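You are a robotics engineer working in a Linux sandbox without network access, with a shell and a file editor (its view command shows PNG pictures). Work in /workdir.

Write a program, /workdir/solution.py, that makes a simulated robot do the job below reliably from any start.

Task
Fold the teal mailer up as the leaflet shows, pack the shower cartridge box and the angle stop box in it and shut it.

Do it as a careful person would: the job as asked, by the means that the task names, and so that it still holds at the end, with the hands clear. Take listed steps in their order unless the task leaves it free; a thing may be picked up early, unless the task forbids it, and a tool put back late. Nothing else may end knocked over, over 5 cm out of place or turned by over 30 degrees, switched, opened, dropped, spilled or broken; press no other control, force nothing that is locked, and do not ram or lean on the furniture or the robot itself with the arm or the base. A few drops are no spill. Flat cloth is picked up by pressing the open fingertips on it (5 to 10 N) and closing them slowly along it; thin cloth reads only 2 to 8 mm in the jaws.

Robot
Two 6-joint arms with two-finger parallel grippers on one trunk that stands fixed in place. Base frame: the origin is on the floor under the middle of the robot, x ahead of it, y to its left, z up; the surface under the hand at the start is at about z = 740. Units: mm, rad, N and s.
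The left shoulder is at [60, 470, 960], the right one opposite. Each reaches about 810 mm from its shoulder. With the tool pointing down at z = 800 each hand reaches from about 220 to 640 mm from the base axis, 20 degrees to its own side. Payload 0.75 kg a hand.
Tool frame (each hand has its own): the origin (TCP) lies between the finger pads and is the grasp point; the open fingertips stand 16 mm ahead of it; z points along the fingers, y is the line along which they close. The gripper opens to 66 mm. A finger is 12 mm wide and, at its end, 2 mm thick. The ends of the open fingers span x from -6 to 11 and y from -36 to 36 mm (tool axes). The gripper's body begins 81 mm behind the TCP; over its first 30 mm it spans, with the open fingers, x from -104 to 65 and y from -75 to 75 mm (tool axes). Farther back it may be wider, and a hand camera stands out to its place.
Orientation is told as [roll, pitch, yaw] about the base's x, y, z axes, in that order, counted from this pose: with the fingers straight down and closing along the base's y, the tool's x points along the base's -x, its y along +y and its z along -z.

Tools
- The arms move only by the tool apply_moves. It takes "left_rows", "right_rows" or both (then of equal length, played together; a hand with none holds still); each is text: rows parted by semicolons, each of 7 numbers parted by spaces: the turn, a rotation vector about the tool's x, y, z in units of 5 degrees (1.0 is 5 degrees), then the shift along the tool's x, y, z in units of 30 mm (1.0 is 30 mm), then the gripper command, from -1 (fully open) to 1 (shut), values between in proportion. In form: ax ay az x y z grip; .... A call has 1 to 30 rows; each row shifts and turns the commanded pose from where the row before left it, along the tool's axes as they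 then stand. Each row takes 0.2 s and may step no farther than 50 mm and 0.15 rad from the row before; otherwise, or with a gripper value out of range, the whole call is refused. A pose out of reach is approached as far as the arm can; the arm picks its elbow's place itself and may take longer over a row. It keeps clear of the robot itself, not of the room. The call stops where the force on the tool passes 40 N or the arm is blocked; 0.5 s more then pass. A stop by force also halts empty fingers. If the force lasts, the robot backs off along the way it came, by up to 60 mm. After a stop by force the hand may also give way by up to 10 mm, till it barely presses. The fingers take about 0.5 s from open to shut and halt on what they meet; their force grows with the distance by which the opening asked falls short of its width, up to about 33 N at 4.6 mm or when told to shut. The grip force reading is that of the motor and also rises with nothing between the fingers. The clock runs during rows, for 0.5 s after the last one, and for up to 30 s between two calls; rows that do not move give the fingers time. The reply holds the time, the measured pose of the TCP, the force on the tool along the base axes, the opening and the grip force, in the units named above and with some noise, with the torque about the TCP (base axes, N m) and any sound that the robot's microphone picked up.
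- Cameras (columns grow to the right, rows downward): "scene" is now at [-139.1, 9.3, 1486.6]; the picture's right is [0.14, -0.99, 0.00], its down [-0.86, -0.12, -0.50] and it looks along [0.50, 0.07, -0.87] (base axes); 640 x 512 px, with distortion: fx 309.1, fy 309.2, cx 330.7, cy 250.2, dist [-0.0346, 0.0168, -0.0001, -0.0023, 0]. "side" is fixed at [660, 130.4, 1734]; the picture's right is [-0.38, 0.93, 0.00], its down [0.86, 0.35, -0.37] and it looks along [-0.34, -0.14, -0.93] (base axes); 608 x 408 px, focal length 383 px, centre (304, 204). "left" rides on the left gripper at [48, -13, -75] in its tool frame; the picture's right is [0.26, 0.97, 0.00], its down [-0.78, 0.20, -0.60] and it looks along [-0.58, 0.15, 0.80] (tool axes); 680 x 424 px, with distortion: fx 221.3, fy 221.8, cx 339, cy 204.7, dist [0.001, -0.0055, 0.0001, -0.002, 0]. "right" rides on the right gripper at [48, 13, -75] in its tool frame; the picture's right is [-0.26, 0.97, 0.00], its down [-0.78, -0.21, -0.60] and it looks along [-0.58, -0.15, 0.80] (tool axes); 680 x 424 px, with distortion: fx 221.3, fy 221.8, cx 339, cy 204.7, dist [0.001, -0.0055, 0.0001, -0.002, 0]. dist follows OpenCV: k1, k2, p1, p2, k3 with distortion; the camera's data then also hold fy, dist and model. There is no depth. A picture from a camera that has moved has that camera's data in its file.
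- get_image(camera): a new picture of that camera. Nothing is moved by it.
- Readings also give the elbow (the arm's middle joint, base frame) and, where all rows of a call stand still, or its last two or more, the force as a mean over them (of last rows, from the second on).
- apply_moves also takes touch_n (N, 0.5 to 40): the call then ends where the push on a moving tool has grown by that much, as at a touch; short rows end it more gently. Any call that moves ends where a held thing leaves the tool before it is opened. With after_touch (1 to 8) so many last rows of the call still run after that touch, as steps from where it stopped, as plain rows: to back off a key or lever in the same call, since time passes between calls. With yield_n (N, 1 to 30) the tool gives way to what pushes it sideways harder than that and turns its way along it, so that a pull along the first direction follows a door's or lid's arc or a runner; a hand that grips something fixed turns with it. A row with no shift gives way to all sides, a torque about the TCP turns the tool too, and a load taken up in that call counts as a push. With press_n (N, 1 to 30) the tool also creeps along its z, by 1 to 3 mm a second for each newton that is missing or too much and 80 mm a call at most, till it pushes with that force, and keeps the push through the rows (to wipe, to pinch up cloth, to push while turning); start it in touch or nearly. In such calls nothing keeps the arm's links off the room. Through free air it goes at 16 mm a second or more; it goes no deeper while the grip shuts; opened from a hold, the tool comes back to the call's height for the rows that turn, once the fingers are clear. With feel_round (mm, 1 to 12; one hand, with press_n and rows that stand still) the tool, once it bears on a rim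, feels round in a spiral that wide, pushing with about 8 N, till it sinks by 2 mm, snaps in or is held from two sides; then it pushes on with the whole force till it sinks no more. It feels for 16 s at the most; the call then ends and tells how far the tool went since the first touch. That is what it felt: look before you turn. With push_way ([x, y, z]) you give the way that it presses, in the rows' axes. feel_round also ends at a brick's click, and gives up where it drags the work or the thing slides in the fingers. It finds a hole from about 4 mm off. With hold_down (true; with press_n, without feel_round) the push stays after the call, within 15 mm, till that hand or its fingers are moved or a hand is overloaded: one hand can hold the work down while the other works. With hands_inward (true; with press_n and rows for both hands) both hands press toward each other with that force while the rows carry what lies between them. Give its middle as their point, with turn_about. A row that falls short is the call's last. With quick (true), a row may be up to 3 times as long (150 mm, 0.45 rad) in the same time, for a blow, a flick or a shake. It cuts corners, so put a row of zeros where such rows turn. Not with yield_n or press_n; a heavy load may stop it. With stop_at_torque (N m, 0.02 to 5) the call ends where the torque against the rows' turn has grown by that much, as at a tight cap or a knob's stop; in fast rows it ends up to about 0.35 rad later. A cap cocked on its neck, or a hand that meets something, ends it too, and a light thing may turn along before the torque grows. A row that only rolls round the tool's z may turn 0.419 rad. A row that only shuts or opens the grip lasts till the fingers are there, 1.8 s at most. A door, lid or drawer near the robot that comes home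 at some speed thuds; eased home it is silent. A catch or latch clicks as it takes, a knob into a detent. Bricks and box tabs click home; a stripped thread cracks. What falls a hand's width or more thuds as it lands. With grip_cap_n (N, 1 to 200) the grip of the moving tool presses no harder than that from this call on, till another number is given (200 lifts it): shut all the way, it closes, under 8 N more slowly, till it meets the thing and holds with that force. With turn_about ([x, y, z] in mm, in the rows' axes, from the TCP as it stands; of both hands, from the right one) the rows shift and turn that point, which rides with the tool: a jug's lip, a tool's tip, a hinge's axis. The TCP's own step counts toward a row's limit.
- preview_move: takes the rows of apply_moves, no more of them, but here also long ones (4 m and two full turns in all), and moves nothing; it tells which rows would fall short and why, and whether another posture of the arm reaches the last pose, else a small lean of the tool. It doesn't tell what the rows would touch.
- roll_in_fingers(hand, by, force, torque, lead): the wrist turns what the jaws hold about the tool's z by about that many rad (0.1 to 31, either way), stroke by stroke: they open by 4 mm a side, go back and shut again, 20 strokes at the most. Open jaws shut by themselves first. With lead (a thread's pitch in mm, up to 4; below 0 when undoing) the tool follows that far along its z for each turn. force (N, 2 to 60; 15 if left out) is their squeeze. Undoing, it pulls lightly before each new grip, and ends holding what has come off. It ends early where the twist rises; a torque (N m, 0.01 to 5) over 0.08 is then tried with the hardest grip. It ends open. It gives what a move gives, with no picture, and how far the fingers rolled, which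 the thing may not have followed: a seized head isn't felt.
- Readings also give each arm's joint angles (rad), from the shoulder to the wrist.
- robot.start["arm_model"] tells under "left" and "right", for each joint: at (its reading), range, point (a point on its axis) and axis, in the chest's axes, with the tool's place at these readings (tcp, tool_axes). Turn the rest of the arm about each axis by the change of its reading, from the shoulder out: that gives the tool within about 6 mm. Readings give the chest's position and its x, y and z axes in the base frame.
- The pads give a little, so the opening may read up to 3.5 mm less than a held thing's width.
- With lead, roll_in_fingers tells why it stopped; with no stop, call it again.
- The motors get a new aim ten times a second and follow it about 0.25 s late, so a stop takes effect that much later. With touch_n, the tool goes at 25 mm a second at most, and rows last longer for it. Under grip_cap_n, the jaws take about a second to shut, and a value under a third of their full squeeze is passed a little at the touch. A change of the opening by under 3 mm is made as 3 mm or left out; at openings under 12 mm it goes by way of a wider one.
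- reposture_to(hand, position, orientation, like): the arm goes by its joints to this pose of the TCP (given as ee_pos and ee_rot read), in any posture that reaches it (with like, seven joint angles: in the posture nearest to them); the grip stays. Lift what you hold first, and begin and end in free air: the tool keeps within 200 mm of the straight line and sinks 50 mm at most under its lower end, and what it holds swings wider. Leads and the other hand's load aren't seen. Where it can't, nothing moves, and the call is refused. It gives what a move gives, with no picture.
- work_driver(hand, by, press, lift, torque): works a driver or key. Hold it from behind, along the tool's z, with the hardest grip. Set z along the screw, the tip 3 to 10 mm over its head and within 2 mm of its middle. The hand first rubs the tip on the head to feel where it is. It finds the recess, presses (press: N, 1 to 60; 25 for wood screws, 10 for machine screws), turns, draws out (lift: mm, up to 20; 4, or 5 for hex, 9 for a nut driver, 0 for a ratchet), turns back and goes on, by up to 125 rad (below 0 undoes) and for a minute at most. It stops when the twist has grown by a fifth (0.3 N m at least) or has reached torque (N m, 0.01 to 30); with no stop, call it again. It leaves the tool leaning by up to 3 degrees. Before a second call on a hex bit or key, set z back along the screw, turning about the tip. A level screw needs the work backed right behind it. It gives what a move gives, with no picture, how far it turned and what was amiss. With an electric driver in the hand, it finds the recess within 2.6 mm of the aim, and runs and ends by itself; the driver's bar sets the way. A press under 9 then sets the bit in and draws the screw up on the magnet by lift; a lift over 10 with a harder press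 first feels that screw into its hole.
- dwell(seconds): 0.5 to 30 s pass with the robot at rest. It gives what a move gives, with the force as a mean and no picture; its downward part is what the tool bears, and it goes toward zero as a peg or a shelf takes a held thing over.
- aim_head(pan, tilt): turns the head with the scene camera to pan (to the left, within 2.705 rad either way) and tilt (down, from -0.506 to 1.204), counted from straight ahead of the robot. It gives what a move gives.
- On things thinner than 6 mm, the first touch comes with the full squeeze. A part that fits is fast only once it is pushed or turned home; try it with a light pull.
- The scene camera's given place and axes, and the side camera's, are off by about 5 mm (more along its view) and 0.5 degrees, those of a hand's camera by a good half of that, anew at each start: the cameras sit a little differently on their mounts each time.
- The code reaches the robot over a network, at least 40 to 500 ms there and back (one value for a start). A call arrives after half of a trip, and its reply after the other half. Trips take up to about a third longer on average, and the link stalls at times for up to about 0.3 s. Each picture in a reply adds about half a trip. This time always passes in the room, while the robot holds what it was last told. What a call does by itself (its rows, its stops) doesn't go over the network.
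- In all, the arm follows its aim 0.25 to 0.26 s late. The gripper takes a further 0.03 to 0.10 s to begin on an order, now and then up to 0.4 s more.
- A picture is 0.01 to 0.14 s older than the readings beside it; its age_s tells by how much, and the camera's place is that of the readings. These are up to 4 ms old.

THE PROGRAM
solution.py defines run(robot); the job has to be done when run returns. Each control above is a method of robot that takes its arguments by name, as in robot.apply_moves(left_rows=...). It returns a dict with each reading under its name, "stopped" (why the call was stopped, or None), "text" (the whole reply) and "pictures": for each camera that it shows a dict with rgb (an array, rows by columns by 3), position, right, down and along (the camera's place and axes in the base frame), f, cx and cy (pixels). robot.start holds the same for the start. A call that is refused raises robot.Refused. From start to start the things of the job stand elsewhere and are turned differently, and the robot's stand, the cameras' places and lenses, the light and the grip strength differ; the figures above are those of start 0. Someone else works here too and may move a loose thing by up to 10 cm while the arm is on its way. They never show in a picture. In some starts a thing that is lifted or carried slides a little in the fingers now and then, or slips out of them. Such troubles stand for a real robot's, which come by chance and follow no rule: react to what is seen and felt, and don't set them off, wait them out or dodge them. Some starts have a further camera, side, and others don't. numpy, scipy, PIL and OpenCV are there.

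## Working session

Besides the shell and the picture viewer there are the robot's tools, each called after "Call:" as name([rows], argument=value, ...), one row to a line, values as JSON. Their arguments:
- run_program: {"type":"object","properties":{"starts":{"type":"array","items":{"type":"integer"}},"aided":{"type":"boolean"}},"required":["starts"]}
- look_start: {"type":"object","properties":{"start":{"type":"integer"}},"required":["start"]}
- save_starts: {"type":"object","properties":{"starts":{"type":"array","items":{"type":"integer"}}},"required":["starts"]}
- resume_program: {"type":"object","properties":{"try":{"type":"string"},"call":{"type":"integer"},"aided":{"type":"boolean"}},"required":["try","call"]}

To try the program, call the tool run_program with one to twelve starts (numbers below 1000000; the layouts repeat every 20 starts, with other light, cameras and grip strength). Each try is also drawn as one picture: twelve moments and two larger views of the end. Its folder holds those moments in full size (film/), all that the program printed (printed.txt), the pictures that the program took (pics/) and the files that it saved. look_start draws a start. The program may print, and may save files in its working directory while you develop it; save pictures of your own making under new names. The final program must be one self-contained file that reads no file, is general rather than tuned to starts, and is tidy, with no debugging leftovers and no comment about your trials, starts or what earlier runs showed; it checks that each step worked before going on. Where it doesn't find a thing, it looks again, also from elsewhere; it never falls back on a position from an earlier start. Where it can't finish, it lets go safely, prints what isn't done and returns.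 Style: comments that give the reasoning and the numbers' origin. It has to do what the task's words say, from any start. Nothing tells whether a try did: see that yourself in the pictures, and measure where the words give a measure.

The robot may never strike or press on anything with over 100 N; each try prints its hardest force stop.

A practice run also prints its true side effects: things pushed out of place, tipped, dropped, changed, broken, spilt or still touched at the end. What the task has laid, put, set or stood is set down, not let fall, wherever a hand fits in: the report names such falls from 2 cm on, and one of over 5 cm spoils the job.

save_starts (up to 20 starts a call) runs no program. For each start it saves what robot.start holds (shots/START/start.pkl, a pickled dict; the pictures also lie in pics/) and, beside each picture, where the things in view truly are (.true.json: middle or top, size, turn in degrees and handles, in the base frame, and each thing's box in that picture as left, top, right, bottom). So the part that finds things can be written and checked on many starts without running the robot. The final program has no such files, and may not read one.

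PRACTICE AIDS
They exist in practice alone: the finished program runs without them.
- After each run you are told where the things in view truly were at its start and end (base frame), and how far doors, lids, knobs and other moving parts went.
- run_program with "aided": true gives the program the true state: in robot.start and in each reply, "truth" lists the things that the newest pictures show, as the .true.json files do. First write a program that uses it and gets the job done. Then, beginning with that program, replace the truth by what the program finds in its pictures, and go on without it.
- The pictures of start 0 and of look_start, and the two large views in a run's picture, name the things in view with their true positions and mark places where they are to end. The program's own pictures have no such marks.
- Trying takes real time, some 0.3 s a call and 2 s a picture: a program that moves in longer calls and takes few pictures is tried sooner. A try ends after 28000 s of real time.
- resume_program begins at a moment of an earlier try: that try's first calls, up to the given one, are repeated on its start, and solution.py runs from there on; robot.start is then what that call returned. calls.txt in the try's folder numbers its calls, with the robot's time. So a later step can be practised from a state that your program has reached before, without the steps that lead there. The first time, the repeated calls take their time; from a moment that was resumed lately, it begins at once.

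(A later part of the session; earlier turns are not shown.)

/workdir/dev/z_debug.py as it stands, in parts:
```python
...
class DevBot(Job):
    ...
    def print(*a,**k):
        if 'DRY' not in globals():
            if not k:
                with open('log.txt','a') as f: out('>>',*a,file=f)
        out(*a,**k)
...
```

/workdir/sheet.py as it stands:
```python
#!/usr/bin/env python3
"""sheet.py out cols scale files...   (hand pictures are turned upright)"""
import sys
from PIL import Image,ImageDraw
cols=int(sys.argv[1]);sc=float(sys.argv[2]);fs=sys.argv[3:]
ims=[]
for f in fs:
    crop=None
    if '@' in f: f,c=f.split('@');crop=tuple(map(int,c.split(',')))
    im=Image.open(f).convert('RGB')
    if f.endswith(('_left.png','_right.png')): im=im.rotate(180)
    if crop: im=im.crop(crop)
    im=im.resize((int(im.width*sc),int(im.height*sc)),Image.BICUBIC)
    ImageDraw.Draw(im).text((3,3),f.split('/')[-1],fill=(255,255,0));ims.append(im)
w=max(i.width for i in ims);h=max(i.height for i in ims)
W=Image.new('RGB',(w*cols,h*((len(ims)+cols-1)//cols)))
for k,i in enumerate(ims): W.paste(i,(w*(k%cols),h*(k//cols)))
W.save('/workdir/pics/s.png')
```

```bash
cd /workdir && sed -n 1,420p dev/f_job.py
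```

```text
# ------------------------------------------------------------------ the job
# Pairs of spots on small outer flaps, opposite each other.
FAR_SPOTS = [((-180, 0), (180, 0)), ((0, 228), (0, -76)), ((-112, -74), (112, 74)), ((112, -74), (-112, 74))]
# Here, with the front wall toward the robot, both arms reach every flap clear of the deck and the leaflet.
WORK_SPOT, WORK_YAW = vec(355, 0, TABLE), -90
# Beside the lanes in which the hands come in from the sides.
WAITING_SPOTS = {'left': vec(495, 335, TABLE), 'right': vec(495, -375, TABLE)}
TURNING_SPOT = vec(378, -40, TABLE)  # the turning blank clears the leaflet and both boxes here


def spring(angle):
    """Degrees by which a crease springs back from this bend.

    This card is elastic up to 17 degrees; held for half a minute, it keeps 0.64 of any bend beyond.
    """
    return min(angle, 10.6 + 0.36 * angle)


def strain(angle, rest):
    """A crease's moment at this angle, in N mm for each mm of its length.

    It levels off at 1.15: the front wall, 180 mm long, takes 4 N at its edge, 50 mm out.
    Forces below are this moment times the crease's length over the finger's lever.
    """
    return 1.15 * np.clip((angle - rest) / spring(overbend(rest)), 0, 1)


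def overbend(rest):
    """The bend from which a crease springs back to `rest`."""
    return 16.6 + rest / 0.64


class Job(Bot):
    """The steps of the job. Places on the card are given in the flat blank's own axes.

    `arm` does the work; `holder` keeps the light mailer down meanwhile, with 10 to 22 N, which
    is several times any push and well under the 40 N at which a call stops. Long strokes are played
    in parts, since the pause between two calls lets the soft arm catch up.
    """

    def __init__(self, robot):
        super().__init__(robot)
        self.boxes = (Box('shower cartridge box', (80, 36, 34), (1, -2, 0.5)),  # red
                      Box('angle stop box', (58, 44, 32), (0, 1, -2.1)))  # yellow
        self.views, self.troubled = [], False

    # --- looking
    def park(self, *arms):
        """Out of the head camera's way."""
        for arm in arms:
            arm.work_with(TIP)
        self.fly({arm: arm.swing_way(vec(330, -arm.side * 400, 960), slant(EY * arm.side, 80, arm.side), opening=OPEN)
                  for arm in arms})

    def view_way(self, arm, out, ahead, height, dip):
        """The way to a pose beside the working spot from which the hand's camera sees the mailer."""
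        R = frame(slant(EY * arm.side, dip, 1)[:, 2], EX)
        arm.work_with(TIP)
        return arm.swing_way(WORK_SPOT + vec(ahead, -arm.side * out, height), min((R, R @ rot(EZ, 180)), key=lambda R: R[2, 0]), opening=OPEN)

    def survey(self):
        """Look the mailer over with all three cameras; if they do not make it out, again from elsewhere."""
        self.sight.loosen()
        for pose, least in (((135, -20, 150, 65), 0.6), ((200, 0, 130, 50), 0.55), ((170, 20, 210, 70), 0.45)):
            ways = {arm: self.view_way(arm, *pose) for arm in self.arms if not arm.force.any()}
            self.fly(ways)
            self.views = [self.sight.view(camera) for camera in ('scene', 'left', 'right')]
            if self.sight.find(self.views, least):
                return
        raise Trouble('the cameras do not make out the mailer')

    def find_blank(self):
        """Find the flat blank with the head camera, turning the head if need be."""
        self.park(*self.arms)
        for pan, tilt in ((0, 0.9), (0.4, 1.05), (-0.4, 1.05), (0, 1.05)):
            if self.sight.find([self.sight.view('scene')], 0.6, anywhere=True):
                return
            self.call('aim_head', pan=pan, tilt=tilt)
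        raise Trouble('the flat mailer is not to be seen')

    def locate(self, box, arm):
        """Find a box with the head camera, or else with the hand's from above its side of the table."""
        self.park(arm)
        if box.find(self.sight.view('scene')):
            return
        for x, y in ((340, 320), (480, 320), (380, 150)):
            p = vec(x, -arm.side * y, TABLE + 220)
            arm.fly(arm.swing_way(p, self.upright(arm, p, EY)))
            if box.find(self.sight.view(arm.hand)):
                return
        raise Trouble(f'the {box.name} is not to be seen')

    def show_blank(self, arm):
        """Show a hand's camera the flat blank from several sides; gives the number of pictures that fit."""
        middle, s, seen = self.sight.point(*HUB), arm.side, 0
        spot = vec(np.clip(middle[0] - 50, 310, 390), np.clip(middle[1], -70, 70), TABLE)
        arm.work_with(TIP)
        # out to the side, forward, height, turn of the heading, dip, roll about the fingers
        for out, ahead, height, turn, dip, roll in (
                (90, -10, 150, 0, 85, 0), (60, 0, 80, -45, 80, -30), (60, 20, 70, 0, 55, -60),
                (110, 0, 70, 0, 40, 0), (50, 30, 60, 20, 45, 0), (30, 10, 60, 10, 65, 50),
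                (80, 0, 70, -10, 75, 85), (60, -20, 120, 0, 70, 10)):
            R = slant(heading(s * (90 + turn)), dip, s) @ rot(EZ, s * roll)
            try:
                arm.fly(arm.swing_way(spot + vec(ahead, -s * out, height), R))
            except Trouble as trouble:
                print(trouble)
                continue
            seen += self.sight.calibrate(arm.hand)
        self.park(arm)
        return seen

    def calibrate(self, arm):
        """Learn the arm's errors from the blank, which must lie still meanwhile."""
        sight = self.sight
        for tries_left in (2, 1, 0):
            before = sight.x.copy(), sight.P.copy()
            if self.show_blank(arm) >= 4 and (sight.confirms(sight.view('scene')) or not tries_left):
                return
            self.say('calibration repeated')
            sight.believe(*before)
            self.find_blank()
        raise Trouble(f'the {arm.hand} camera does not make out the blank')

    # --- holding and moving the mailer
    def touch_down(self, spots, push, opening=0):
        """Set the fingertips on the card; spots gives each arm its place and tool axes."""
        for arm, (_, R) in spots.items():
            arm.work_with(TIP + 6 * EX if opening else TIP - EY * np.sign(R[2, 1]) * 2)
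        self.fly({arm: arm.swing_way(p - 68 * R[:, 2] + 18 * EZ, R, opening=opening) for arm, (p, R) in spots.items()})
        self.fly({arm: [dict(p=p + 7 * EZ)] for arm, (p, _) in spots.items()}, within=2)
        self.play({arm: [dict(p=p, force=-2 * EZ, step=4), dict(force=-push * EZ, n=2)] for arm, (p, _) in spots.items()})

    def lift_off(self, arm, by=60):
        arm.fly([dict(n=2), dict(p=arm.p + 8 * EZ, step=4), dict(p=arm.p + by * EZ)])

    def drag(self, spots, shift, turn):
        """Shift and turn the blank about its hub under the fingertips, which grip it better than the table does."""
        sight, push = self.sight, 5
        hub = sight.point(*HUB)

        def carried(p, t):
            return hub + shift * t + rot(EZ, turn * t) @ (p - hub)

        self.touch_down(spots, push)
        # The card creeps behind the fingers by about an eighth of the way, more if they hurry.
        steps = np.linspace(0, 1.12 + 2 / max(abs(turn), np.linalg.norm(shift), 6), 3 + int(max(np.linalg.norm(shift) / 4, abs(turn) / 1.5)))
        self.play({arm: [dict(p=carried(p, t), force=push * (0.6 * unit(carried(p, t + 0.01) - carried(p, t)) - EZ))
                         for t in steps[1:]] for arm, (p, _) in spots.items()})
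        self.say('drag %s %.0f' % (shift, turn), *spots)
        self.unpin(*spots)
        sight.expect_place(carried(sight.centre(), 1), sight.yaw() + turn, 12, 6)

    def placed(self, slack):
        """Nearer, the hands would meet the robot's deck; farther or aside, some poses are out of reach."""
        x, y, _ = self.sight.centre() - WORK_SPOT
        near = 12 if 'front' in self.sight.fast else 5  # the folded box is worked on from above
        return -near < x < 7 + 6 * slack and abs(y) < 10 + 4 * slack and abs(wrap(WORK_YAW - self.sight.yaw())) < 4 + 2 * slack

    def drag_blank(self):
        """One stroke that brings the flat blank nearer to the working pose."""
        sight = self.sight
        hub, left = sight.point(*HUB), wrap(WORK_YAW - sight.yaw())
        shift = (WORK_SPOT + rot(EZ, WORK_YAW) @ HUB if abs(left) <= 50 else TURNING_SPOT) - hub
        # One finger only shifts the blank; it takes two, far apart, to turn it.
        if np.linalg.norm(shift) > 50 or abs(left) < 4:
            turn, spots = 0, {self.left if hub[1] + shift[1] / 2 > 0 else self.right: hub + CARD * EZ}
        else:
            turn = np.clip(left, -50, 50)
            pairs = [[sight.point(*spot, CARD) for spot in pair[::way]] for pair in FAR_SPOTS for way in (1, -1)]
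            pair = max(pairs, key=lambda p: unit(p[0] - p[1]) @ heading(90 - 0.56 * turn))
            # Set down a little behind, the fingers creep over the middles of their flaps.
            spots = {arm: p - np.cross(EZ, p - hub) * np.radians(turn) / 16 for arm, p in zip(self.arms, pair)}
        # The hands lean away from the robot's deck at near spots, from the leaflet at far ones.
        self.drag({arm: (p, slant(heading(arm.side * (90 + (380 - p[0]) / 9)), 60, arm.side)) for arm, p in spots.items()}, shift, turn)

    def drag_box(self):
        """Once the side walls are done, both hands take the box between them and slide it."""
        sight = self.sight
        centre, turn = sight.centre(), wrap(WORK_YAW - sight.yaw())

        def touch(arm, t, push=0, clear=0):
            Q, out = rot(EZ, turn * t), arm.side * sight.axes()[0]
            return dict(p=centre + (WORK_SPOT - centre) * t + Q @ out * (98 + clear) + 30 * EZ,
                        R=Q @ self.abreast(arm, 35), force=-push * Q @ out, step=5)

        for arm in self.arms:
            arm.work_with(TIP)
        self.fly({arm: arm.swing_way(touch(arm, 0, clear=50)['p'] + 50 * EZ, self.abreast(arm, 35), opening=56) for arm in self.arms})
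        self.fly({arm: [dict(touch(arm, 0, clear=8), step=25)] for arm in self.arms}, within=2)
        steps = np.linspace(0, 1, 4 + int(max(np.linalg.norm(WORK_SPOT - centre) / 4, abs(turn) / 1.5)))
        self.play({arm: [touch(arm, 0, 1)] + [dict(touch(arm, t, 7), step=50) for t in steps] for arm in self.arms})
        self.say('box dragged', *self.arms)
        self.unpin(*self.arms)
        sight.expect_place(WORK_SPOT, WORK_YAW, 8, 4)

    def pin(self, arm, x, y, way, dip, push, flip=1):
        self.touch_down({arm: (self.sight.point(x, y, CARD), slant(way, dip, arm.side * flip))}, push)

    def abreast(self, arm, dip):
        """Tool axes for reaching in from the arm's own side, the fingers side by side, the bulky part on top."""
        X, Y, _ = self.sight.axes()
        R = frame(slant(-arm.side * X, dip, 1)[:, 2], Y)
        return min((R, R @ rot(EZ, 180)), key=lambda R: R[2, 0])

    def hold_flap(self, arm):
        """Hold the blank down by the flat outer wall on the arm's own side, between the ears."""
        if not arm.force.any():
            self.touch_down({arm: (self.sight.point(arm.side * 114, -13, CARD), self.abreast(arm, 41))}, 17, 48)

    def hold_floor(self, arm):
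        """A lone, slanting fingertip may stick in the card and lift the blank; two side by side keep it down."""
        self.touch_down({arm: (self.sight.point(arm.side * 30, 25, CARD), self.abreast(arm, 41))}, 10, 30)

    # --- the walls
    def pinch(self, arm, crease, out, length, start, end, up, helper=None, sink=0):
        """Fold a flap up with one hand: one fingertip pins the card, the other pad takes the flap's edge.

        crease: a point on it; out: the level way from there to the flap; start, end: the flap's angles;
        sink: how much lower than the table's top the outer fingertip is aimed.
        """
        back = 6  # from the crease to the pinning fingertip; the jaws then span 57 of their 66 mm
        pin, axis = crease - out * back + CARD * EZ, np.cross(out, EZ)
        along = max(length * sind(start) - 0.3, 0)

        def grasp(angle):
            """Tool axes and opening that keep the edge on the pad."""
            x, z = back + length * cosd(angle) + 1.5 * sind(angle), length * sind(angle) - 1.5 * cosd(angle) - 1.2 - sink
            tilt = np.degrees(np.arctan2(z, x) - np.arcsin(along / np.hypot(x, z)))
            return rot(axis, tilt) @ slant(-out, 90, up), np.sqrt(x * x + z * z - along ** 2) - 0.1 * along

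        def pose(R, width):
            return dict(p=pin - R[:, 1] * up * (width - span) / 2, R=R)

        R, span = grasp(start)
        arm.work_with(TIP + EY * up * span / 2)
        wide = min(span + 8, OPEN)
        over = pose(R, wide)['p']
        arm.fly(arm.swing_way(over + (25 + along) * EZ, R, opening=wide))
        arm.fly([dict(p=over + 5 * EZ)], within=1.2)
        arm.follow([dict(p=over, force=-2 * EZ, step=3), dict(force=-11 * EZ, n=2)])
        self.S['w'] = span  # DEV
        # A light grip: squeezed edge to edge, card buckles.
        arm.follow([dict(p=pin, opening=span - 11, n=5)], grip_cap_n=7)
        o = f'pinch w{arm.gap():.1f}/{span:.1f} F{arm.felt()[2]:.0f} |'  # DEV
        for i, angle in enumerate(np.linspace(start, end, 2 + int((end - start) / 11))[1:]):
            R, width = grasp(angle)
            self.S['w'] = width  # DEV
            arm.follow([dict(pose(R, width), opening=width - 12, n=2)], grip_cap_n=10 if i else 7)
            o += f' {angle:.0f}:{self.tr()} w{arm.gap() - width:.0f}'  # DEV
            if arm.gap() < width - 9:  # the edge has slipped off the pad
                break
        if helper:
            self.hold_floor(helper)
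        self.S['w'] = 0  # DEV
        # Take the weight off first: a finger that opens while it presses digs into the card.
        wide = min(arm.gap() + 12, OPEN)
        clear = pose(R, wide)['p'] + 5 * EZ
        arm.follow([dict(force=0 * EZ, opening=arm.gap(), n=2), dict(p=arm.p + 5 * EZ, n=2), dict(p=clear, opening=wide, n=2)])
        arm.fly([dict(p=arm.p + 55 * EZ)])
        if helper:
            self.unpin(helper)
        self.say(o)

    def sweep(self, arm, holder, way):
        """Play a way with forces, the holder bracing against their level part."""
        down, ways = holder.force[2] * EZ, {arm: [dict(point, n=1, step=50) for point in way]}
        if down.any():
            ways[holder] = [dict(force=down - 0.4 * point['force'] * vec(1, 1, 0)) for point in way]
        self.play(ways)

    def hold(self, seconds):
        """A crease that is held bent springs back less."""
        for start in range(0, seconds, 30):
            self.call('dwell', seconds=min(seconds - start, 30))

    def hold_front(self, arm, x, lean=18):
        """Grip the upright front wall by its faces; returns the grip's place and axes."""
        sight = self.sight
        p = sight.posed('front', vec(x, -80, CARD / 2), {})[0]
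        Q = sight.posed('front', EZ, {'front': max(sight.angle('front'), 80)})[1]
        down = rot(Q[:, 2], lean * arm.side) @ Q[:, 1]
        R = min((frame(down, Q[:, 2] * s) for s in (1, -1)), key=lambda R: abs(arm.kin.posture(p, R)[5]))
        arm.work_with(TIP)
        arm.fly(arm.swing_way(p - 55 * down, R, opening=28))
        arm.fly([dict(p=p)], within=2)
        arm.follow([dict(opening=0, n=4)], grip_cap_n=200)
        return p, R

    def slide(self):
        """Take the mailer to its working pose by the upright front wall."""
        sight = self.sight
        # A side flap that stands half raised is in the way of the hand on that side.
        arm = min(self.arms, key=lambda arm: (sight.angle('outer' + END[arm.side]) > 30 and 'outer' + END[arm.side] not in sight.fast,
                                              arm.side * sight.centre()[1]))
        centre, spot, turn = sight.centre(), WORK_SPOT + 2 * EX, wrap(WORK_YAW - sight.yaw())
        p, R = self.hold_front(arm, arm.side * 25, 8)
        arm.fly([dict(p=centre + (spot - centre) * t + rot(EZ, turn * t) @ (p - centre), R=rot(EZ, turn * t) @ R, step=4)
                 for t in np.linspace(0, 1, 9)[1:]], within=2)
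        arm.fly([dict(opening=24, n=3), dict(p=arm.p - 60 * arm.R[:, 2])])
        sight.expect_place(spot, WORK_YAW, 6, 4)
        self.say('slid')

    def start_back(self, arm, holder, top=60):
        """The back wall has no free edge, so it is pinned flat and the floor is swung up from it."""
        sight, side = self.sight, arm.side
        X = sight.axes()[0]
        self.pin(holder, -side * 60, 72, rot(EZ, -20 * side) @ X * side, 47, 10)
        p, R = self.hold_front(arm, side * 52)
        crease = sight.point(0, 51.5, CARD / 2)

        def swung(angle):
            Q = rot(X, -angle)
            return dict(p=crease + Q @ (p - crease), R=rot(X, -0.8 * angle) @ R,
                        force=Q @ EZ * strain(angle, 0) * 180 / 103)

        arm.follow([swung(angle) for angle in np.linspace(0, top, 13)[1:]])
        self.say('swung', arm, holder)
        rest = top - spring(top)
        arm.follow([dict(swung(angle), force=0 * EZ) for angle in np.linspace(top, rest, 6)[1:]])
        holder.fly([dict(n=2), dict(p=holder.p + 8 * EZ, step=4), dict(p=holder.p + 110 * EZ - side * 110 * X)])
        arm.fly([dict(swung(angle), force=0 * EZ) for angle in np.linspace(rest, 0, 6)[1:]])
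        # Left alone now, the blank may tip over onto its lid.
        self.hold_flap(holder)
        arm.fly([dict(opening=30, n=3), dict(p=p - 60 * R[:, 2])])
        sight.expect('back', rest, 5)
        self.say('back started')

    def push_back(self, arm, holder, top, hold=30):
        """Take the lid between the open fingers, from the side, and carry it over until the back wall is at `top`."""
        sight, side = self.sight, arm.side
        X = sight.axes()[0]
        rest = sight.angle('back')
        self.hold_flap(holder)
        along = slant(rot(EZ, -5 * side) @ X * -side, 16, side)[:, 2]

        def touch(angle, bent, clear=0):
            # The finger slides toward the crease as it goes, so that its friction holds the floor down.
            reach = np.interp(angle, (25, 135), (176, 140))
            p, Q = sight.posed('lid', vec(side * 68, reach, -clear), {'back': angle, 'lid': sight.angle('lid') + 9 * bent})
            roll = np.interp(angle, (25, 135), (35, 86))  # as far as the wrist's range allows
            return dict(p=p, R=frame(along, side * rot(X, roll) @ EZ), force=Q[:, 2] * 2 * bent)

        arm.work_with(TIP - EY * side * OPEN / 2)
        first = touch(rest, 0, 18)
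        arm.fly(arm.swing_way(first['p'] + side * 80 * X + 60 * EZ, first['R'], opening=OPEN))
        arm.fly([dict(p=first['p'] + side * 75 * X), dict(p=first['p'])])
        for part in np.array_split(np.linspace(rest, top, 27), 3):
            self.sweep(arm, holder, [touch(angle, strain(angle, rest) / 1.15) for angle in part])
            self.say('push %.0f' % part[-1], arm, holder)
        self.hold(hold)
        self.say('held', arm)
        rest = top - spring(top)
        self.sweep(arm, holder, [touch(angle, strain(angle, rest) / 1.15) for angle in np.linspace(top, rest - 5, 14)])
        self.say('back', arm, holder)
        self.fly({arm: [dict(p=arm.p + side * 90 * X)],
                  holder: [dict(n=2), dict(p=holder.p + 8 * EZ, step=4), dict(p=holder.p + 70 * EZ - side * 100 * X)]})
        sight.expect('back', rest, 5)
        self.say('back')

    def push_front(self, arm, holder, top, hold=30):
        """Push the half-raised front wall over to `top` with the pad of one open finger."""
        sight, side = self.sight, arm.side
        X, Y, _ = sight.axes()
        rest = sight.angle('front')
        # Two fingertips, far apart, keep the blank from turning under the push.
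        self.touch_down({holder: (sight.point(-side * 55, 49, CARD), self.abreast(holder, 40))}, 18, 56)

        def touch(angle):
            edge, Q = sight.posed('front', vec(side * 35, -102, 0), {'front': angle})
            # The edge rides 9 mm up the upright pad, whose friction also pushes along the wall.
            slope = max(angle, 84)
            steep = np.interp(angle, (30, 60), (0.8, 0.3))
            return dict(p=edge - 9 * (EZ * sind(slope) - Y * cosd(slope)),
                        force=(Q[:, 2] + steep * Q[:, 1]) * strain(angle, rest) * 180 / 45)

        R = frame(-EZ, Y * side)
        R = min((R, R @ rot(EZ, 180)), key=lambda R: -R[:, 0] @ X * side)
        arm.work_with(TIP - EY * 20 * np.sign(R[:, 1] @ Y))
        first = touch(rest)['p'] - 8 * Y
        arm.fly(arm.swing_way(first + 60 * EZ, R, opening=40))
        arm.fly([dict(p=first)], within=2)
        for part in np.array_split(np.linspace(rest, top, 24), 3):
            self.sweep(arm, holder, [touch(angle) for angle in part])
            self.say('push %.0f' % part[-1], arm, holder)
        self.hold(hold)
        self.say('held', arm)
        rest = top - spring(top)
        self.sweep(arm, holder, [dict(touch(angle), force=0 * EZ) for angle in np.linspace(top, rest - 10, 9)])
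        self.lift_off(arm, by=70)
        self.unpin(holder)
        sight.expect('front', rest, 5)
        self.say('front')

    def way_off(self, holder):
        """Unload, lift a little, and back out along the fingers, under any flap that hangs over them."""
        lifted = holder.p + 7 * EZ
        return [dict(n=2), dict(p=lifted, step=4), dict(p=lifted - 100 * holder.R[:, 2])]

    def unpin(self, *holders):
        self.fly({holder: self.way_off(holder) for holder in holders})

    def push_ears(self, arm, holder, top=150, hold=20):
        """Fold one side's ears in with the open fingers side by side; in the end they wedge both ears at once."""
        sight, side = self.sight, arm.side
        X = sight.axes()[0]
        self.hold_flap(holder)
        R = self.abreast(arm, 36)
        arm.work_with(TIP)

        def touch(wall, angle):
            way, ear = (1 if wall == 'back' else -1), wall + ' ear' + END[side]
            # Sliding down the ear, the finger's friction holds the floor on the table.
            # Pushed any higher, the ear would pull its wall past upright and jam on the floor.
            height, reach = np.interp(angle, (0, top), (20, 14)), np.interp(angle, (40, 110), (127, 124))
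            lean = np.interp(angle, (0, 20, 110, top), (0, 7, 7, 0))
            p, Q = sight.posed(ear, vec(side * reach, way * (51.5 + height), 0), {ear: angle, wall: min(sight.angle(wall) + lean, 88)})
            x, y, z = sight.axes() @ (p - Q[:, 2] * np.interp(angle, (90, 150), (0, 2.5)) - sight.centre())
            opening = min(2 * way * y, OPEN)
```

```bash
cd /workdir && sed -n 420,1000p dev/f_job.py
```

```text
            opening = min(2 * way * y, OPEN)
            return dict(p=sight.point(x, y - way * opening / 2, z), opening=opening,
                        force=Q[:, 2] * np.interp(angle, (0, 20, 90, 120), (0, 1.5, 1.5, 0)) - side * X * np.interp(angle, (90, 120), (0, 1.5)))

        for wall, last in (('back', 125), ('front', top)):
            first = touch(wall, -16)
            clear = first['p'] + side * 45 * X
            arm.fly(arm.swing_way(clear + 50 * EZ, R, opening=OPEN) if wall == 'back' else [dict(p=arm.p + side * 45 * X, opening=OPEN)])
            arm.fly([dict(p=clear), dict(p=first['p'])], within=3)
            for part in np.array_split(np.linspace(-10, last, 27), 3):
                self.sweep(arm, holder, [touch(wall, angle) for angle in part])
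                self.say('ear %.0f' % part[-1], arm, holder)
            if wall == 'front':
                self.hold(hold)
                self.say('held', arm)
            self.sweep(arm, holder, [dict(touch(wall, angle), force=0 * EZ) for angle in np.linspace(last, 45, 10)])
            self.say('ear', arm)
        self.fly({arm: [dict(p=arm.p + side * 30 * X + 20 * EZ), dict(p=arm.p + side * 60 * X + 80 * EZ)], holder: self.way_off(holder)})
        for wall in ('front', 'back'):
            sight.expect(wall + ' ear' + END[side], 90, 8)

    def side_edge(self, side, angles, y=0):
        """The side flap's free edge at these angles of its three creases."""
        return self.sight.posed('inner' + END[side], vec(side * 199.5, y, 0),
                                {name + END[side]: angle for name, angle in zip(('outer', 'rim', 'inner'), angles)})

    def raise_side(self, arm, holder):
        """Run the lower of the open fingers under the side flap and lift it upright."""
        sight, side = self.sight, arm.side
        X = sight.axes()[0] * side
        rests = vec(*(sight.angle(name + END[side]) for name in ('outer', 'rim', 'inner')))
        dip = 30  # as flat as the gripper's body allows over the table

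        def touch(outer, bent, depth=20):
            angles = vec(outer, *(rests[1:] + 8 * bent))
            edge, Q = self.side_edge(side, angles, -10)
            slope = max(angles.sum(), dip - 6)
            p = edge - depth * (X * cosd(slope) + EZ * sind(slope))
            return dict(p=np.r_[p[:2], max(p[2], TABLE + 3.5)], force=Q[:, 2] * 1.3 * bent)

        arm.work_with(TIP - EY * side * OPEN / 2)
        first = touch(rests[0], 0)['p']
        first[2] = max(first[2] - 8, TABLE + 2.5)
        arm.fly(arm.swing_way(first + 35 * X + 50 * EZ, slant(-X, dip, side), opening=OPEN))
        arm.fly([dict(p=first + 35 * X + 4 * EZ)], within=1.5)
        arm.follow([dict(p=first + 30 * X), dict(p=first, step=4)])
        self.say('under', arm)
        for part in np.array_split(np.linspace(rests[0], 97, 24), 3):
            self.sweep(arm, holder, [touch(angle, strain(angle, rests[0]) / 1.15) for angle in part])
            self.say('side %.0f' % part[-1], arm, holder)
        self.hold(10)
        self.sweep(arm, holder, [touch(angle, 0) for angle in np.linspace(90, 35, 10)])
        arm.fly([dict(p=arm.p + 45 * X), dict(p=arm.p + 55 * X + 70 * EZ)])
        sight.expect('outer' + END[side], 50, 6)
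        self.say('side')

    def roll_side(self, arm, holder, closing):
        """One finger rolls the inner wall over; the other then closes on the outer wall from outside."""
        sight, side = self.sight, arm.side
        X = sight.axes()[0] * side
        rests = vec(*(sight.angle(name + END[side]) for name in ('outer', 'rim', 'inner')))

        def touch(angles, clear=0, depth=None):
            # The finger steepens as the flap comes over, so that only its tip bears on the card.
            total = sum(angles)
            dip, depth = np.interp(total, (70, 130, 180, 235), (78, 70, 70, 95)), depth or np.interp(total, (110, 160, 220), (16, 20, 18))
            edge, Q = self.side_edge(side, angles, -23)
            slope = max(total, dip + 17)
            tip = edge - depth * (X * cosd(slope) + EZ * sind(slope)) + clear * X
            R = slant(-X, dip, -side)
            outward = side * R[:, 1]
            thick = np.interp(total, (150, 210), (2, 0))
            opening = min((95 - (tip - sight.centre()) @ X) / sind(dip), OPEN) if total > 175 else OPEN
            return dict(p=tip + outward * (opening / 2 + thick), R=R, opening=opening,
                        force=Q[:, 2] * np.interp(total, (rests.sum(), 120, 180, 230), (0, 2, 2.5, 0)))

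        arm.work_with(TIP)
        first = touch(rests, 14)
        arm.fly(arm.swing_way(first['p'] + 50 * EZ, first['R'], opening=OPEN))
        arm.fly([dict(p=first['p'])], within=2)
        # Outer wall, rim, inner wall: the rim must fold before the inner wall does, or it stays standing.
        stages = [rests, (90, rests[1] + 10, rests[2] + 10), (90, 90, max(rests[2] + 12, 25)), (90, 97, 50)]
        for a, b in zip(stages, stages[1:]):
            self.sweep(arm, holder, [touch(angles) for angles in np.linspace(a, b, 13)[1:]])
            self.say('roll %s' % np.array(b), arm, holder)
            if b is stages[1]:
                for point in closing:
                    holder.follow([point])
                    self.say('ears held', holder)
            if b is stages[2] and sight.angle('outer' + END[-side]) > 60:
                # The hands would meet from here on, and the flap is now pushed downward anyway.
                self.unpin(holder)
                self.park(holder)
        # The tab now rubs on the floor. Squeezed low down, the walls close; pressed down, the tab finds its slot.
        self.sweep(arm, holder, [touch(stages[-1], depth=depth) for depth in (15, 12, 9, 6, 4)])
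        self.say('low', arm)
        shut = sight.point(side * 90, -23, 11)
        for cap in (20, 30):
            arm.follow([dict(p=shut - X * 3, opening=0, force=0 * EZ, n=4)], grip_cap_n=cap)
            self.say('shut', arm)
            if arm.gap() < 11:  # outer wall, ear and inner wall together are 10 mm thick
                break
        arm.follow([dict(p=shut, R=slant(-X, 91, -side), n=3)], grip_cap_n=7)
        self.say('level', arm)
        for down in (2, 4, 6, 7):
            arm.follow([dict(p=shut - down * EZ, force=-min(3 * down, 10) * EZ, n=3)])
            self.say('seat', arm)
        arm.follow([dict(n=3)], grip_cap_n=4)
        self.say('soft', arm)
        arm.follow([dict(force=0 * EZ, n=2), dict(opening=16, n=3)])
        self.say('open', arm)
        arm.follow([dict(opening=50, n=3)])
        self.say('open', arm)
        self.lift_off(arm, by=90)
        if holder.force.any():
            self.unpin(holder)
        for name in ('outer', 'rim', 'inner'):
            sight.expect(name + END[side], 90, 3)
        for wall in ('front', 'back'):
            sight.expect(wall, 89, 2)

    def hold_ears(self, arm):
        """Press the two ears of the arm's own side down, which draws the front and back walls upright.

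        A side flap cannot pass the wing of an upright back wall, so this stops at 83 degrees and gives the rest of the way.
        """
        sight, side = self.sight, arm.side
        Y = sight.axes()[1]
        R = self.abreast(arm, 25)
        arm.work_with(vec(19.5, 0, -20))  # the fingers' underside, 36 mm from their tips

        # Under some 82 degrees the ears' corners keep the rim from folding; over 91 the walls chafe on it.
        def corners(upright):
            a, b = (sight.posed(wall + ' ear' + END[side], vec(side * 113, way * 98.5, CARD / 2), {wall: 87} if upright else {})[0]
                    for wall, way in (('back', 1), ('front', -1)))
            return np.r_[(a + b) / 2, (a - b) @ Y]

        start, end = corners(False), corners(True)
        # There the fingers' middles lie 19 mm farther apart than their pads. They close by 4 mm more
        # than the ears' corners come together, for what they slip.
        wide = min(start[3] - 19, OPEN)
        start[3], end[3] = wide, wide - (start[3] - end[3]) - 4
        arm.fly(arm.swing_way(start[:3] + 50 * EZ, R, opening=wide))
        arm.fly([dict(p=start[:3] + 6 * EZ)], within=1.5)
        arm.follow([dict(p=start[:3], force=-11 * EZ, n=4)])
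        self.say('on ears', arm)
        way = [dict(p=state[:3], opening=state[3], n=2) for state in np.linspace(start, end, 5)[1:]]
        early = int(np.interp(83, (min(sight.angle('back'), 83), 87), (0.3, len(way) + 0.3)))
        for point in way[:early]:
            arm.follow([point])
            self.say('ears held', arm)
        return way[early:]

    # --- the two boxes
    def upright(self, arm, p, closing, lean=0):
        """Tool axes for fingers that point down and close along `closing`, the wrist leaning forward by `lean`."""
        def awkward(R):
            roll = abs(arm.kin.posture(p, R)[5])
            return roll + 20 * (roll > 2.9) + R[0, 0] * lean / 3  # the bulky part goes to the side with room

        R = frame(rot(EY, lean) @ -EZ, closing)
        return min((R, R @ rot(EZ, 180)), key=awkward)

    def pick(self, box, arm):
        """Take a box across its width and bring it, low over the table, to its waiting spot."""
        sight, wide, aimed = self.sight, min(box.size[1] + 20, OPEN), None
        arm.work_with(TIP)
        for _ in range(6):
            walled = sight.fast and (np.abs(sight.axes() @ (box.p - sight.centre()))[:2] < (150, 110)).all()
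            # The hand leans away from the robot's deck, the leaflet or the open lid.
            lean = -18 if walled else np.interp(box.p[0], (240, 320, 500, 580), (18, 0, 0, -18))
            R = self.upright(arm, box.p, box.R[:, 1], lean)
            p = box.p + R[:, 2] * (box.size[2] / 2 - 13 - abs(R[2, 1]) * wide / 3)
            if aimed and np.linalg.norm(p - aimed[0]) < 5 and abs(R[:, 0] @ aimed[1][:, 1]) < 0.1 and R[:, 1] @ aimed[1][:, 1] > 0:
                break
            aimed = p, R
            arm.fly(arm.swing_way(p - R[:, 2] * 100, R, opening=wide) if np.linalg.norm(logm(R.T @ arm.R)) > 0.5 or np.linalg.norm(arm.p - p) > 110
                    else [dict(R=R, opening=wide)])
            arm.fly([dict(p=p - R[:, 2] * 45)], within=1.5)
            if not box.find(sight.view(arm.hand)):
                raise Trouble(f'the {box.name} is not where it was')
            self.say_box('seen', box)  # DEV
        else:
            raise Trouble(f'the {box.name} is not made out clearly')
        arm.fly([dict(p=p - R[:, 2] * 25, R=R), dict(p=p, step=9)])
        self.S['w'] = box.size[1]  # DEV
        arm.follow([dict(opening=0, n=12)], grip_cap_n=9)  # enough for the weight, too little to dent a carton
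        self.say('gripped', arm)
        arm.load = box
        # The pads have lined the box up with themselves and drawn it to their middle.
        tcp, R = arm.true_pose()
        box.R = frame(box.R[:, 2] - R[:, 1] * (R[:, 1] @ box.R[:, 2]), R[:, 1])
        box.p = box.p + R[:, 1] * (R[:, 1] @ (tcp - box.p))
        self.note_grip(arm)
        lift = 70 if walled else 18
        self.carry(arm, [dict(p=arm.p + lift * EZ, step=8)])
        spot = WAITING_SPOTS[arm.hand] + (box.size[2] / 2 + 18) * EZ
        self.carry(arm, [dict(p=np.r_[spot[:2], arm.p[2]], R=frame(-EZ, R[:, 1]), step=14), dict(p=spot, step=14)])

    def note_grip(self, arm):
        """From now on the arm steers the box's middle."""
        tcp, R = arm.true_pose()
        arm.work_with((arm.load.p - tcp) @ R)
        arm.load.in_hand = R.T @ arm.load.R

    def carry(self, arm, way, within=None):
        self.check_grip(arm)
        arm.fly(way, within)
        self.check_grip(arm)
        self.say('carried', arm)

    def check_grip(self, arm):
        if abs(arm.gap() - arm.load.size[1]) > 6:
            raise Trouble(f'the {arm.load.name} is not in the fingers')

    def look_in_hand(self, arm):
        """See whether the box has slid in the fingers."""
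        box, (tcp, R) = arm.load, arm.true_pose()
        box.p, box.R = tcp + R @ arm.tip, R @ box.in_hand
        if box.find_held(self.sight.view(arm.hand), tcp, R):
            self.note_grip(arm)
        self.say_box('in hand', box)  # DEV

    def landing(self, arm, spot):
        """Where the held box's middle must go to touch down and then settle flat on this spot."""
        box = arm.load
        R = arm.R @ box.in_hand
        corners = box.corners(np.zeros(3), R)
        foot = corners[corners[:, 2].argmin()]
        axis = np.cross(R[:, 2], EZ) + 1e-9
        settled = rot(axis, np.degrees(np.arcsin(min(np.linalg.norm(axis), 1)))) @ foot
        return spot + settled * vec(1, 1, 0) - foot

    def set_down(self, arm, spot):
        """Lower the held box until it stands on this spot, and only then open."""
        box = arm.load
        self.look_in_hand(arm)
        p = self.landing(arm, spot)
        self.carry(arm, [dict(p=p + 9 * EZ, step=6)], within=1.5)
        self.carry(arm, [dict(p=p + 0.5 * EZ, step=2)])
        arm.load = None
        self.S['w'] = 0  # DEV
        arm.work_with(TIP)
        arm.follow([dict(opening=box.size[1] + 8, n=4)])
        self.say('let go', arm)
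        back = -arm.R[:, 2]
        arm.fly([dict(p=arm.p + 25 * back, step=5), dict(p=arm.p + 25 * back + 70 * EZ)])

    def put_aside(self, box, arm):
        self.pick(box, arm)
        self.carry(arm, arm.swing_way(arm.p, self.upright(arm, arm.p, EY)))
        self.set_down(arm, WAITING_SPOTS[arm.hand])

    def make_room(self, box, arm):
        """Hands reach in low from the sides, so each box waits on a spot that they do not pass."""
        self.locate(box, arm)
        self.repeat(f'putting the {box.name} aside', lambda slack: np.linalg.norm((box.p - WAITING_SPOTS[arm.hand])[:2]) < 35 + 15 * slack,
                    lambda: self.put_aside(box, arm), 4, look=lambda: self.locate(box, arm))

    def put_in(self, box, arm, x, closing):
        """Set a box down inside, x from the middle, the fingers closing along that axis of the mailer."""
        sight, side = self.sight, arm.side
        self.locate(box, arm)
        self.pick(box, arm)
        X, Y, _ = sight.axes()
        # The hand leans away from the upright lid and turns its bulky part away from it.
        R = frame(rot(X, 18) @ -EZ, sight.axes()[closing])
        R = max((R, R @ rot(EZ, 180)), key=lambda R: R[:, 0] @ (Y + side * X))
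        self.carry(arm, arm.swing_way(arm.p, frame(-EZ, rot(EZ, -15 * side) @ R[:, 1])))
        self.carry(arm, [dict(p=sight.point(side * 185, -10, box.size[2] / 2 + 26), R=R, step=14)], within=2)
        self.look_in_hand(arm)
        spot = sight.point(x, 2, CARD)
        p = self.landing(arm, spot)
        # In one go over the wall, which is 54 mm high, and down again.
        self.carry(arm, [dict(p=np.r_[arm.p[:2], p[2] + 61], step=14), dict(p=p + 61 * EZ, step=14), dict(n=2), dict(p=p + 18 * EZ, step=10)])
        self.set_down(arm, spot)
        arm.fly([dict(p=sight.point(side * 190, -10, 130))])

    def packed(self, box):
        # The space that leaves room for the wings, the tuck flap and the lid.
< truncated lines 281-285 >
..."""
        sight = self.sight
        self.touch_down({arm: (sight.point(arm.side * 85, -5, 54), self.abreast(arm, 41)) for arm in self.arms}, 14, 56)
        self.say('seated', *self.arms)
        self.unpin(*self.arms)
        sight.settle({name + end: angle for name, angle in (('rim', 94), ('inner', 85)) for end in END.values()})

    def steady(self, arm, x, push):
        """Hold the box down by the rim on the arm's own side, the fingers low and clear of the wing."""
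        X = self.sight.axes()[0] * arm.side
        spot = self.sight.point(arm.side * x, -11, 54)
        aim = spot + X * (push - 14) * 0.3  # a harder push sends the fingertips that much farther in
        for _ in range(4):
            self.touch_down({arm: (aim, self.abreast(arm, 20))}, push, 64)
            self.say('steady', arm)
            off = arm.where() - spot
            if abs(off @ X) < 1.9 and off[2] > -8:
                return
            aim = aim - 0.7 * np.clip(off @ X, -3, 3) * X
            self.unpin(arm)
        raise Trouble('the fingers do not find the rim')

    def twist(self, arm, panel, point, inward, top, hold):
        """Grip a flap by its faces and turn it about its crease with the wrist.

        point, inward: where the fingertips go and the way they point, on the flat blank.
        """
        sight = self.sight
        p, Q = sight.posed(panel, point, {panel: top / 2})
        held = min((frame(inward, way) for way in (EZ, -EZ)), key=lambda R: abs(arm.kin.posture(p, Q @ R)[5]))

        def pose(angle, back=0):
            p, Q = sight.posed(panel, point - back * held[:, 2], {panel: angle})
            return dict(p=p, R=Q @ held)

        start, rest = sight.angle(panel), top - spring(top)
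        arm.work_with(TIP)
        arm.fly(arm.swing_way(**pose(start, 70), opening=36))
        arm.fly([pose(start)], within=1.5)
        arm.follow([dict(opening=0, n=4)], grip_cap_n=200)
        self.say('gripped', arm)
        for part in np.array_split(np.linspace(start, top, 27), 3):
            arm.follow([pose(angle) for angle in part])
            self.say('twist %.0f' % part[-1], arm)
        self.hold(hold)
        arm.follow([pose(angle) for angle in np.linspace(top, rest, 12)])
        self.say('back', arm)
        arm.fly([dict(opening=20, n=3), pose(rest, 70)])
        sight.expect(panel, rest, 5)
        self.say('free')

    def fold_wing(self, arm):
        side, wing = arm.side, 'wing' + END[arm.side]
        # A wing must rest square or beyond to pass inside the rim; a second bend goes a little farther.
        top = 162 if self.sight.angle(wing) > 70 else 159
        self.twist(arm, wing, vec(side * 113, 170, CARD / 2), vec(-side * sind(20), -cosd(20), 0), top, 30)

    def start_tuck(self, arm):
        """Crease the tuck flap halfway only: its spring against the front wall is what keeps the lid shut."""
        side = arm.side
        self.twist(arm, 'tuck', vec(side * 62, 229, CARD / 2), vec(-side * cosd(10), -sind(10), 0), 100, 60)

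    def push_lid(self, arm, top, push, hold):
        """Push the lid down to `top` with the shut fingertips and hold it there."""
        sight = self.sight
        R, rest = self.abreast(arm, 75), sight.angle('lid')

        def touch(angle, clear=0):
            # While the lid is steep, its top edge meets the fingers' flank, 7 mm out from their tips.
            p, Q = sight.posed('lid', vec(arm.side * 4, 186, -clear - np.interp(angle, (0, 20, 80), (7, 3, 1.2))), {'lid': angle})
            return dict(p=p, force=Q[:, 2] * push * np.clip((angle - rest) / 15, 0, 1))

        arm.work_with(TIP)
        first = touch(rest, 10)['p']
        # The way behind the upright lid leads over the tuck flap's top.
        above = first + arm.side * 35 * sight.axes()[0] + np.interp(rest, (0, 45), (75, 50)) * EZ
        arm.fly([dict(p=np.r_[arm.p[:2], max(arm.p[2], above[2])])])
        arm.fly(arm.swing_way(above, R, opening=0))
        arm.fly([dict(p=first)], within=2)
        for part in np.array_split(np.linspace(rest, top, 30), 4):
            arm.follow([touch(angle) for angle in part])
            self.say('lid %.0f' % part[-1], arm)
        arm.insist(1.5, 8)
        self.say('insisted', arm)
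        self.hold(hold)
        arm.follow([dict(touch(angle), force=0 * EZ) for angle in np.linspace(top, 30 if top < 90 else 80, 12)])
        arm.fly([dict(p=arm.p + 70 * EZ)])
        self.say('off')

    def steer_tuck(self, arm):
        """Take the corner of lid and tuck flap between the fingertips and lead the flap in behind the front wall."""
        sight = self.sight
        X, Y, _ = sight.axes()
        x = -arm.side * 26  # beside the thumb notch, and near the other hand, lest the push turn the box
        upright, rests = self.abreast(arm, 75), (sight.angle('lid'), sight.angle('tuck'))
        hinge = sight.posed('lid', vec(x, 102.6, CARD / 2), {})[0]

        def straddle(lid, tuck, front, rear, room, clear=0):
            """front, rear: how far the fingertips are from the flap's and the lid's crease; room: the gap under the rear one."""
            angles = {'lid': lid, 'tuck': tuck}
            a, A = sight.posed('lid', vec(x, 102.6 + rear, -room), angles)
            b, B = sight.posed('tuck', vec(x, 202.1 + front, 0), angles)
            R = rot(X, np.degrees(np.arctan2((a - b) @ EZ, (a - b) @ Y))) @ upright
            # Aimed at the lid's crease, the push bends the flap alone.
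            push = (hinge - b) / ((hinge - b) @ B[:, 2]) * strain(tuck, rests[1]) * 153 / front
            return dict(p=(a + b) / 2 - (1.2 + clear) * R[:, 2], R=R, opening=min(np.linalg.norm(a - b), OPEN),
                        force=push + A[:, 2] * 2 * strain(lid, rests[0]))

        def follow_up(lid, y, roll, opening, push):
            """The rear fingertip on the lid at y, the hand rolled forward by `roll`."""
            p, Q = sight.posed('lid', vec(x, y, -1.2), {'lid': lid})
            return dict(p=p - rot(X, roll) @ Y * opening / 2, R=rot(X, roll) @ upright, opening=opening, force=Q[:, 2] * push, n=3)

        arm.work_with(TIP)
        # The front finger bends the flap before the rear one meets the lid: a lid that ran ahead
        # would shorten its lever. The flap clears the wall from 105 degrees on.
        stages = [(*rests, 37, 76, 5), (rests[0] + 4, rests[1] + 10, 36, 72, 6), (52, 80, 35, 64, 6), (52, 100, 35, 60, 5),
                  (53, 117, 35, 59, 3), (60, 117, 34, 59, 0), (66, 116, 33, 59, 0), (71, 115, 31, 59, 0)]
        first = straddle(*stages[0], 8)
        arm.fly(arm.swing_way(first['p'] + 40 * EZ, first['R'], opening=first['opening']))
        arm.fly([dict(p=first['p'])], within=1.5)
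        for a, b in zip(stages, stages[1:]):
            arm.follow([straddle(*stage) for stage in np.linspace(a, b, 6)], grip_cap_n=200)
            self.say('steer %s' % np.array(b[:2]), arm)
            arm.insist(1.5, 6)
            self.say('insisted', arm)
        # The flap is now behind the wall. The front finger leaves it, and the rear one takes the lid on down.
        for stage in ((72, 162, 10, 40, 3), (72, 166, 0, 54, 3), (75, 176, 0, OPEN, 3),
                      (79, 176, 0, OPEN, 4), (83, 176, 0, OPEN, 5), (86, 176, 0, OPEN, 5)):
            arm.follow([follow_up(*stage)])
            self.say('follow %s' % (stage,), arm)
        self.hold(15)
        self.lift_off(arm)
        sight.expect('lid', 85, 8)
        sight.expect('tuck', 91, 8)
        self.say('off')

    # --- the steps, each tried until the pictures show it done
    def let_go(self):
        """Take all force off, put down what is held, and back both hands out the way they point."""
        for arm in self.arms:
            try:
                if arm.load and abs(arm.gap() - arm.load.size[1]) < 6:
                    spot = WAITING_SPOTS[arm.hand]
                    self.carry(arm, [dict(p=np.r_[arm.p[:2], TABLE + 90]), dict(p=spot + 90 * EZ), dict(p=spot + 45 * EZ)])
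                    self.set_down(arm, spot)
            except Trouble as trouble:
                print(trouble)
            arm.load = None
            arm.work_with(TIP)
            arm.from_here()
            clear = arm.p - 45 * arm.R[:, 2]
            ways = [[dict(force=0 * EZ, opening=arm.gap(), n=2), dict(opening=min(arm.gap() + 12, OPEN), n=3)]]
            if arm.p[2] < TABLE + 145:
                ways += [[dict(p=clear, step=10)], [dict(p=np.r_[clear[:2], max(clear[2], TABLE + 150)])]]
            for way in ways:
                try:
                    arm.follow(way)
                except Trouble as trouble:
                    print(trouble)

    def repeat(self, what, done, act, tries, look=None, at_least=0):
        """done(slack) tells whether the step is done; after the last try a little less will do."""
        for tried in range(tries):
            if tried >= at_least and done(0):
                return
            print(what)
            try:
                act()
            except Trouble as trouble:
                print(f'{what}: {trouble}')
                self.troubled = True
                self.let_go()
            (look or self.survey)()
            self.note(what)  # DEV
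        if not done(1):
            raise Trouble(what + ' did not work')

    def put_back(self):
        """Bring the mailer back to its working pose if it has wandered."""
        sight, least, self.troubled = self.sight, int(not self.troubled), False
        move = self.drag_box if 'front' in sight.fast else self.slide if sight.angle('front') > 60 else self.drag_blank
        try:
            if not any(arm.force.any() for arm in self.arms):
                self.repeat('putting the mailer back', lambda slack: self.placed(max(slack, least)), move, 3)
        except Trouble as trouble:
            print(trouble)

    def step(self, what, done, act, tries):
        """Like repeat, for work that needs the mailer in its place."""
        def attempt():
            self.put_back()
            act()

        self.repeat(what, done, attempt, tries)

    def bent(self, least, *panels):
        return lambda slack: all(self.sight.angle(panel) >= least - 4 * slack for panel in panels)

    def pinch_front(self, sink):
        sight = self.sight
        start = max(sight.angle('front'), 0)
        self.pinch(self.right, sight.point(74, -51.5, 0), -sight.axes()[1], 50.5, start, 40 if start < 4 else 52, 1, self.left, sink * (start < 4))
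        sight.expect('front', 5 if start < 4 else 20, 10)

    def pinch_side(self, arm):
        sight, side = self.sight, arm.side
        self.pinch(arm, sight.point(side * 148, -22, 0), sight.axes()[0] * side, 51.8, 0, 36, -side)
        for name, angle in (('outer', 2), ('rim', 2), ('inner', 8)):
            sight.expect(name + END[side], angle, 2 + angle / 3)

    def fold_side(self, arm, holder):
        """Steps 4 and 5 of the leaflet for one side: the outer wall up, the inner wall over the ears and into its slot."""
        sight, side = self.sight, arm.side
        names = [name + END[side] for name in ('outer', 'rim', 'inner')]

        def lifted(slack):
            return self.side_edge(side, map(sight.angle, names))[0][2] > TABLE + 4 - 2 * slack

        def pin():
            self.pin(holder, -side * 45, -22, sight.axes()[0] * side, 72, 15, -1)

        def stand():
            self.make_room(self.boxes[side > 0], arm)
            pin()
            self.raise_side(arm, holder)
            self.unpin(holder)

        def roll():
            if sight.angle('outer' + END[-side]) > 60:
                pin()
                self.roll_side(arm, holder, [])
            else:
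                self.roll_side(arm, holder, self.hold_ears(holder))

        self.step('lifting the edge of the%s side' % END[side], lifted, lambda: self.pinch_side(arm), 6)
        self.step('raising the%s outer wall' % END[side], self.bent(38, names[0]), stand, 4)
        self.step('rolling the%s inner wall in' % END[side], self.bent(78, *names), roll, 4)
        sight.settle({name + END[side]: 89.5 for name in ('outer', 'rim', 'inner', 'front ear', 'back ear')})

    def fold_box(self):
        """Steps 1 to 5 of the leaflet."""
        left, right = self.arms
        self.find_blank()
        for arm in self.arms:
            self.calibrate(arm)
        for box, arm in zip(self.boxes, self.arms):
            self.make_room(box, arm)
        self.survey()
        self.repeat('placing the blank', self.placed, self.drag_blank, 14)
        # The pad must take the 3 mm edge low down, and the hand's tilt is known to a degree only, so the aim varies.
        sinks = itertools.cycle((0.6, 1.3, 2.0, 0))
        self.step('lifting the front wall', self.bent(19, 'front'), lambda: self.pinch_front(next(sinks)), 12)
        # 133 degrees leave a wall at about 78; any farther, its flat ears would run into the side flaps.
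        self.step('raising the front wall', self.bent(70, 'front'), lambda: self.push_front(right, left, 133), 3)
        self.step('lifting the back wall', self.bent(14, 'back'), lambda: self.start_back(right, left), 3)
        self.step('raising the back wall', self.bent(70, 'back'), lambda: self.push_back(right, left, 133), 3)
        for arm, holder in ((right, left), (left, right)):
            ears = [wall + ' ear' + END[arm.side] for wall in ('front', 'back')]
            self.step('folding the%s ears in' % END[arm.side], self.bent(72, *ears), lambda: self.push_ears(arm, holder), 3)
        for arm, holder in ((right, left), (left, right)):
            self.fold_side(arm, holder)
        self.sight.settle({'front': 89.5, 'back': 89.5})
        self.seat_rims()
        self.survey()

    def pack(self):
        """The long box lies lengthwise on the left, the short one across on the right, with room for the fingers."""
        for box, arm, x, closing in zip(self.boxes, self.arms, (-29, 46), (1, 0)):
            self.step(f'packing the {box.name}', lambda slack: self.packed(box), lambda: self.put_in(box, arm, x, closing), 5)

    def shut_box(self):
        """Steps 6 and 7 of the leaflet."""
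        left, right = self.arms
        sight = self.sight

        def held(holder, x, push, act):
            """x: 85 is the rim's inner edge; 90.4, its middle, leaves the wing room to come down."""
            self.steady(holder, x, push)
            act()
            self.unpin(holder)

        def crease_lid():
            """Leave the lid half shut, where one hand can span both it and the flap."""
            self.push_lid(left, 82, 3, 30)
            sight.expect('lid', 48, 5)

        def tuck_in():
            if sight.angle('tuck') < 44:
                held(right, 85, 14, lambda: self.start_tuck(left))
            elif sight.angle('lid') < 38:
                held(right, 90.4, 18, crease_lid)
            else:
                held(right, 90.4, 22, lambda: self.steer_tuck(left))

        def press_home():
            self.park(right)
```

```bash
cd /workdir && F=""; for s in 1001 1004 1005 1009 1010; do for f in $(ls runs/061_start$s/pics/*.png | tail -2); do F="$F $f@140,60,540,424"; done; done; python3 sheet.py 4 0.9 $F; python3 -c "
from PIL import Image; print(Image.open('/workdir/pics/s.png').size)"
```

```text
(1440, 981)
```

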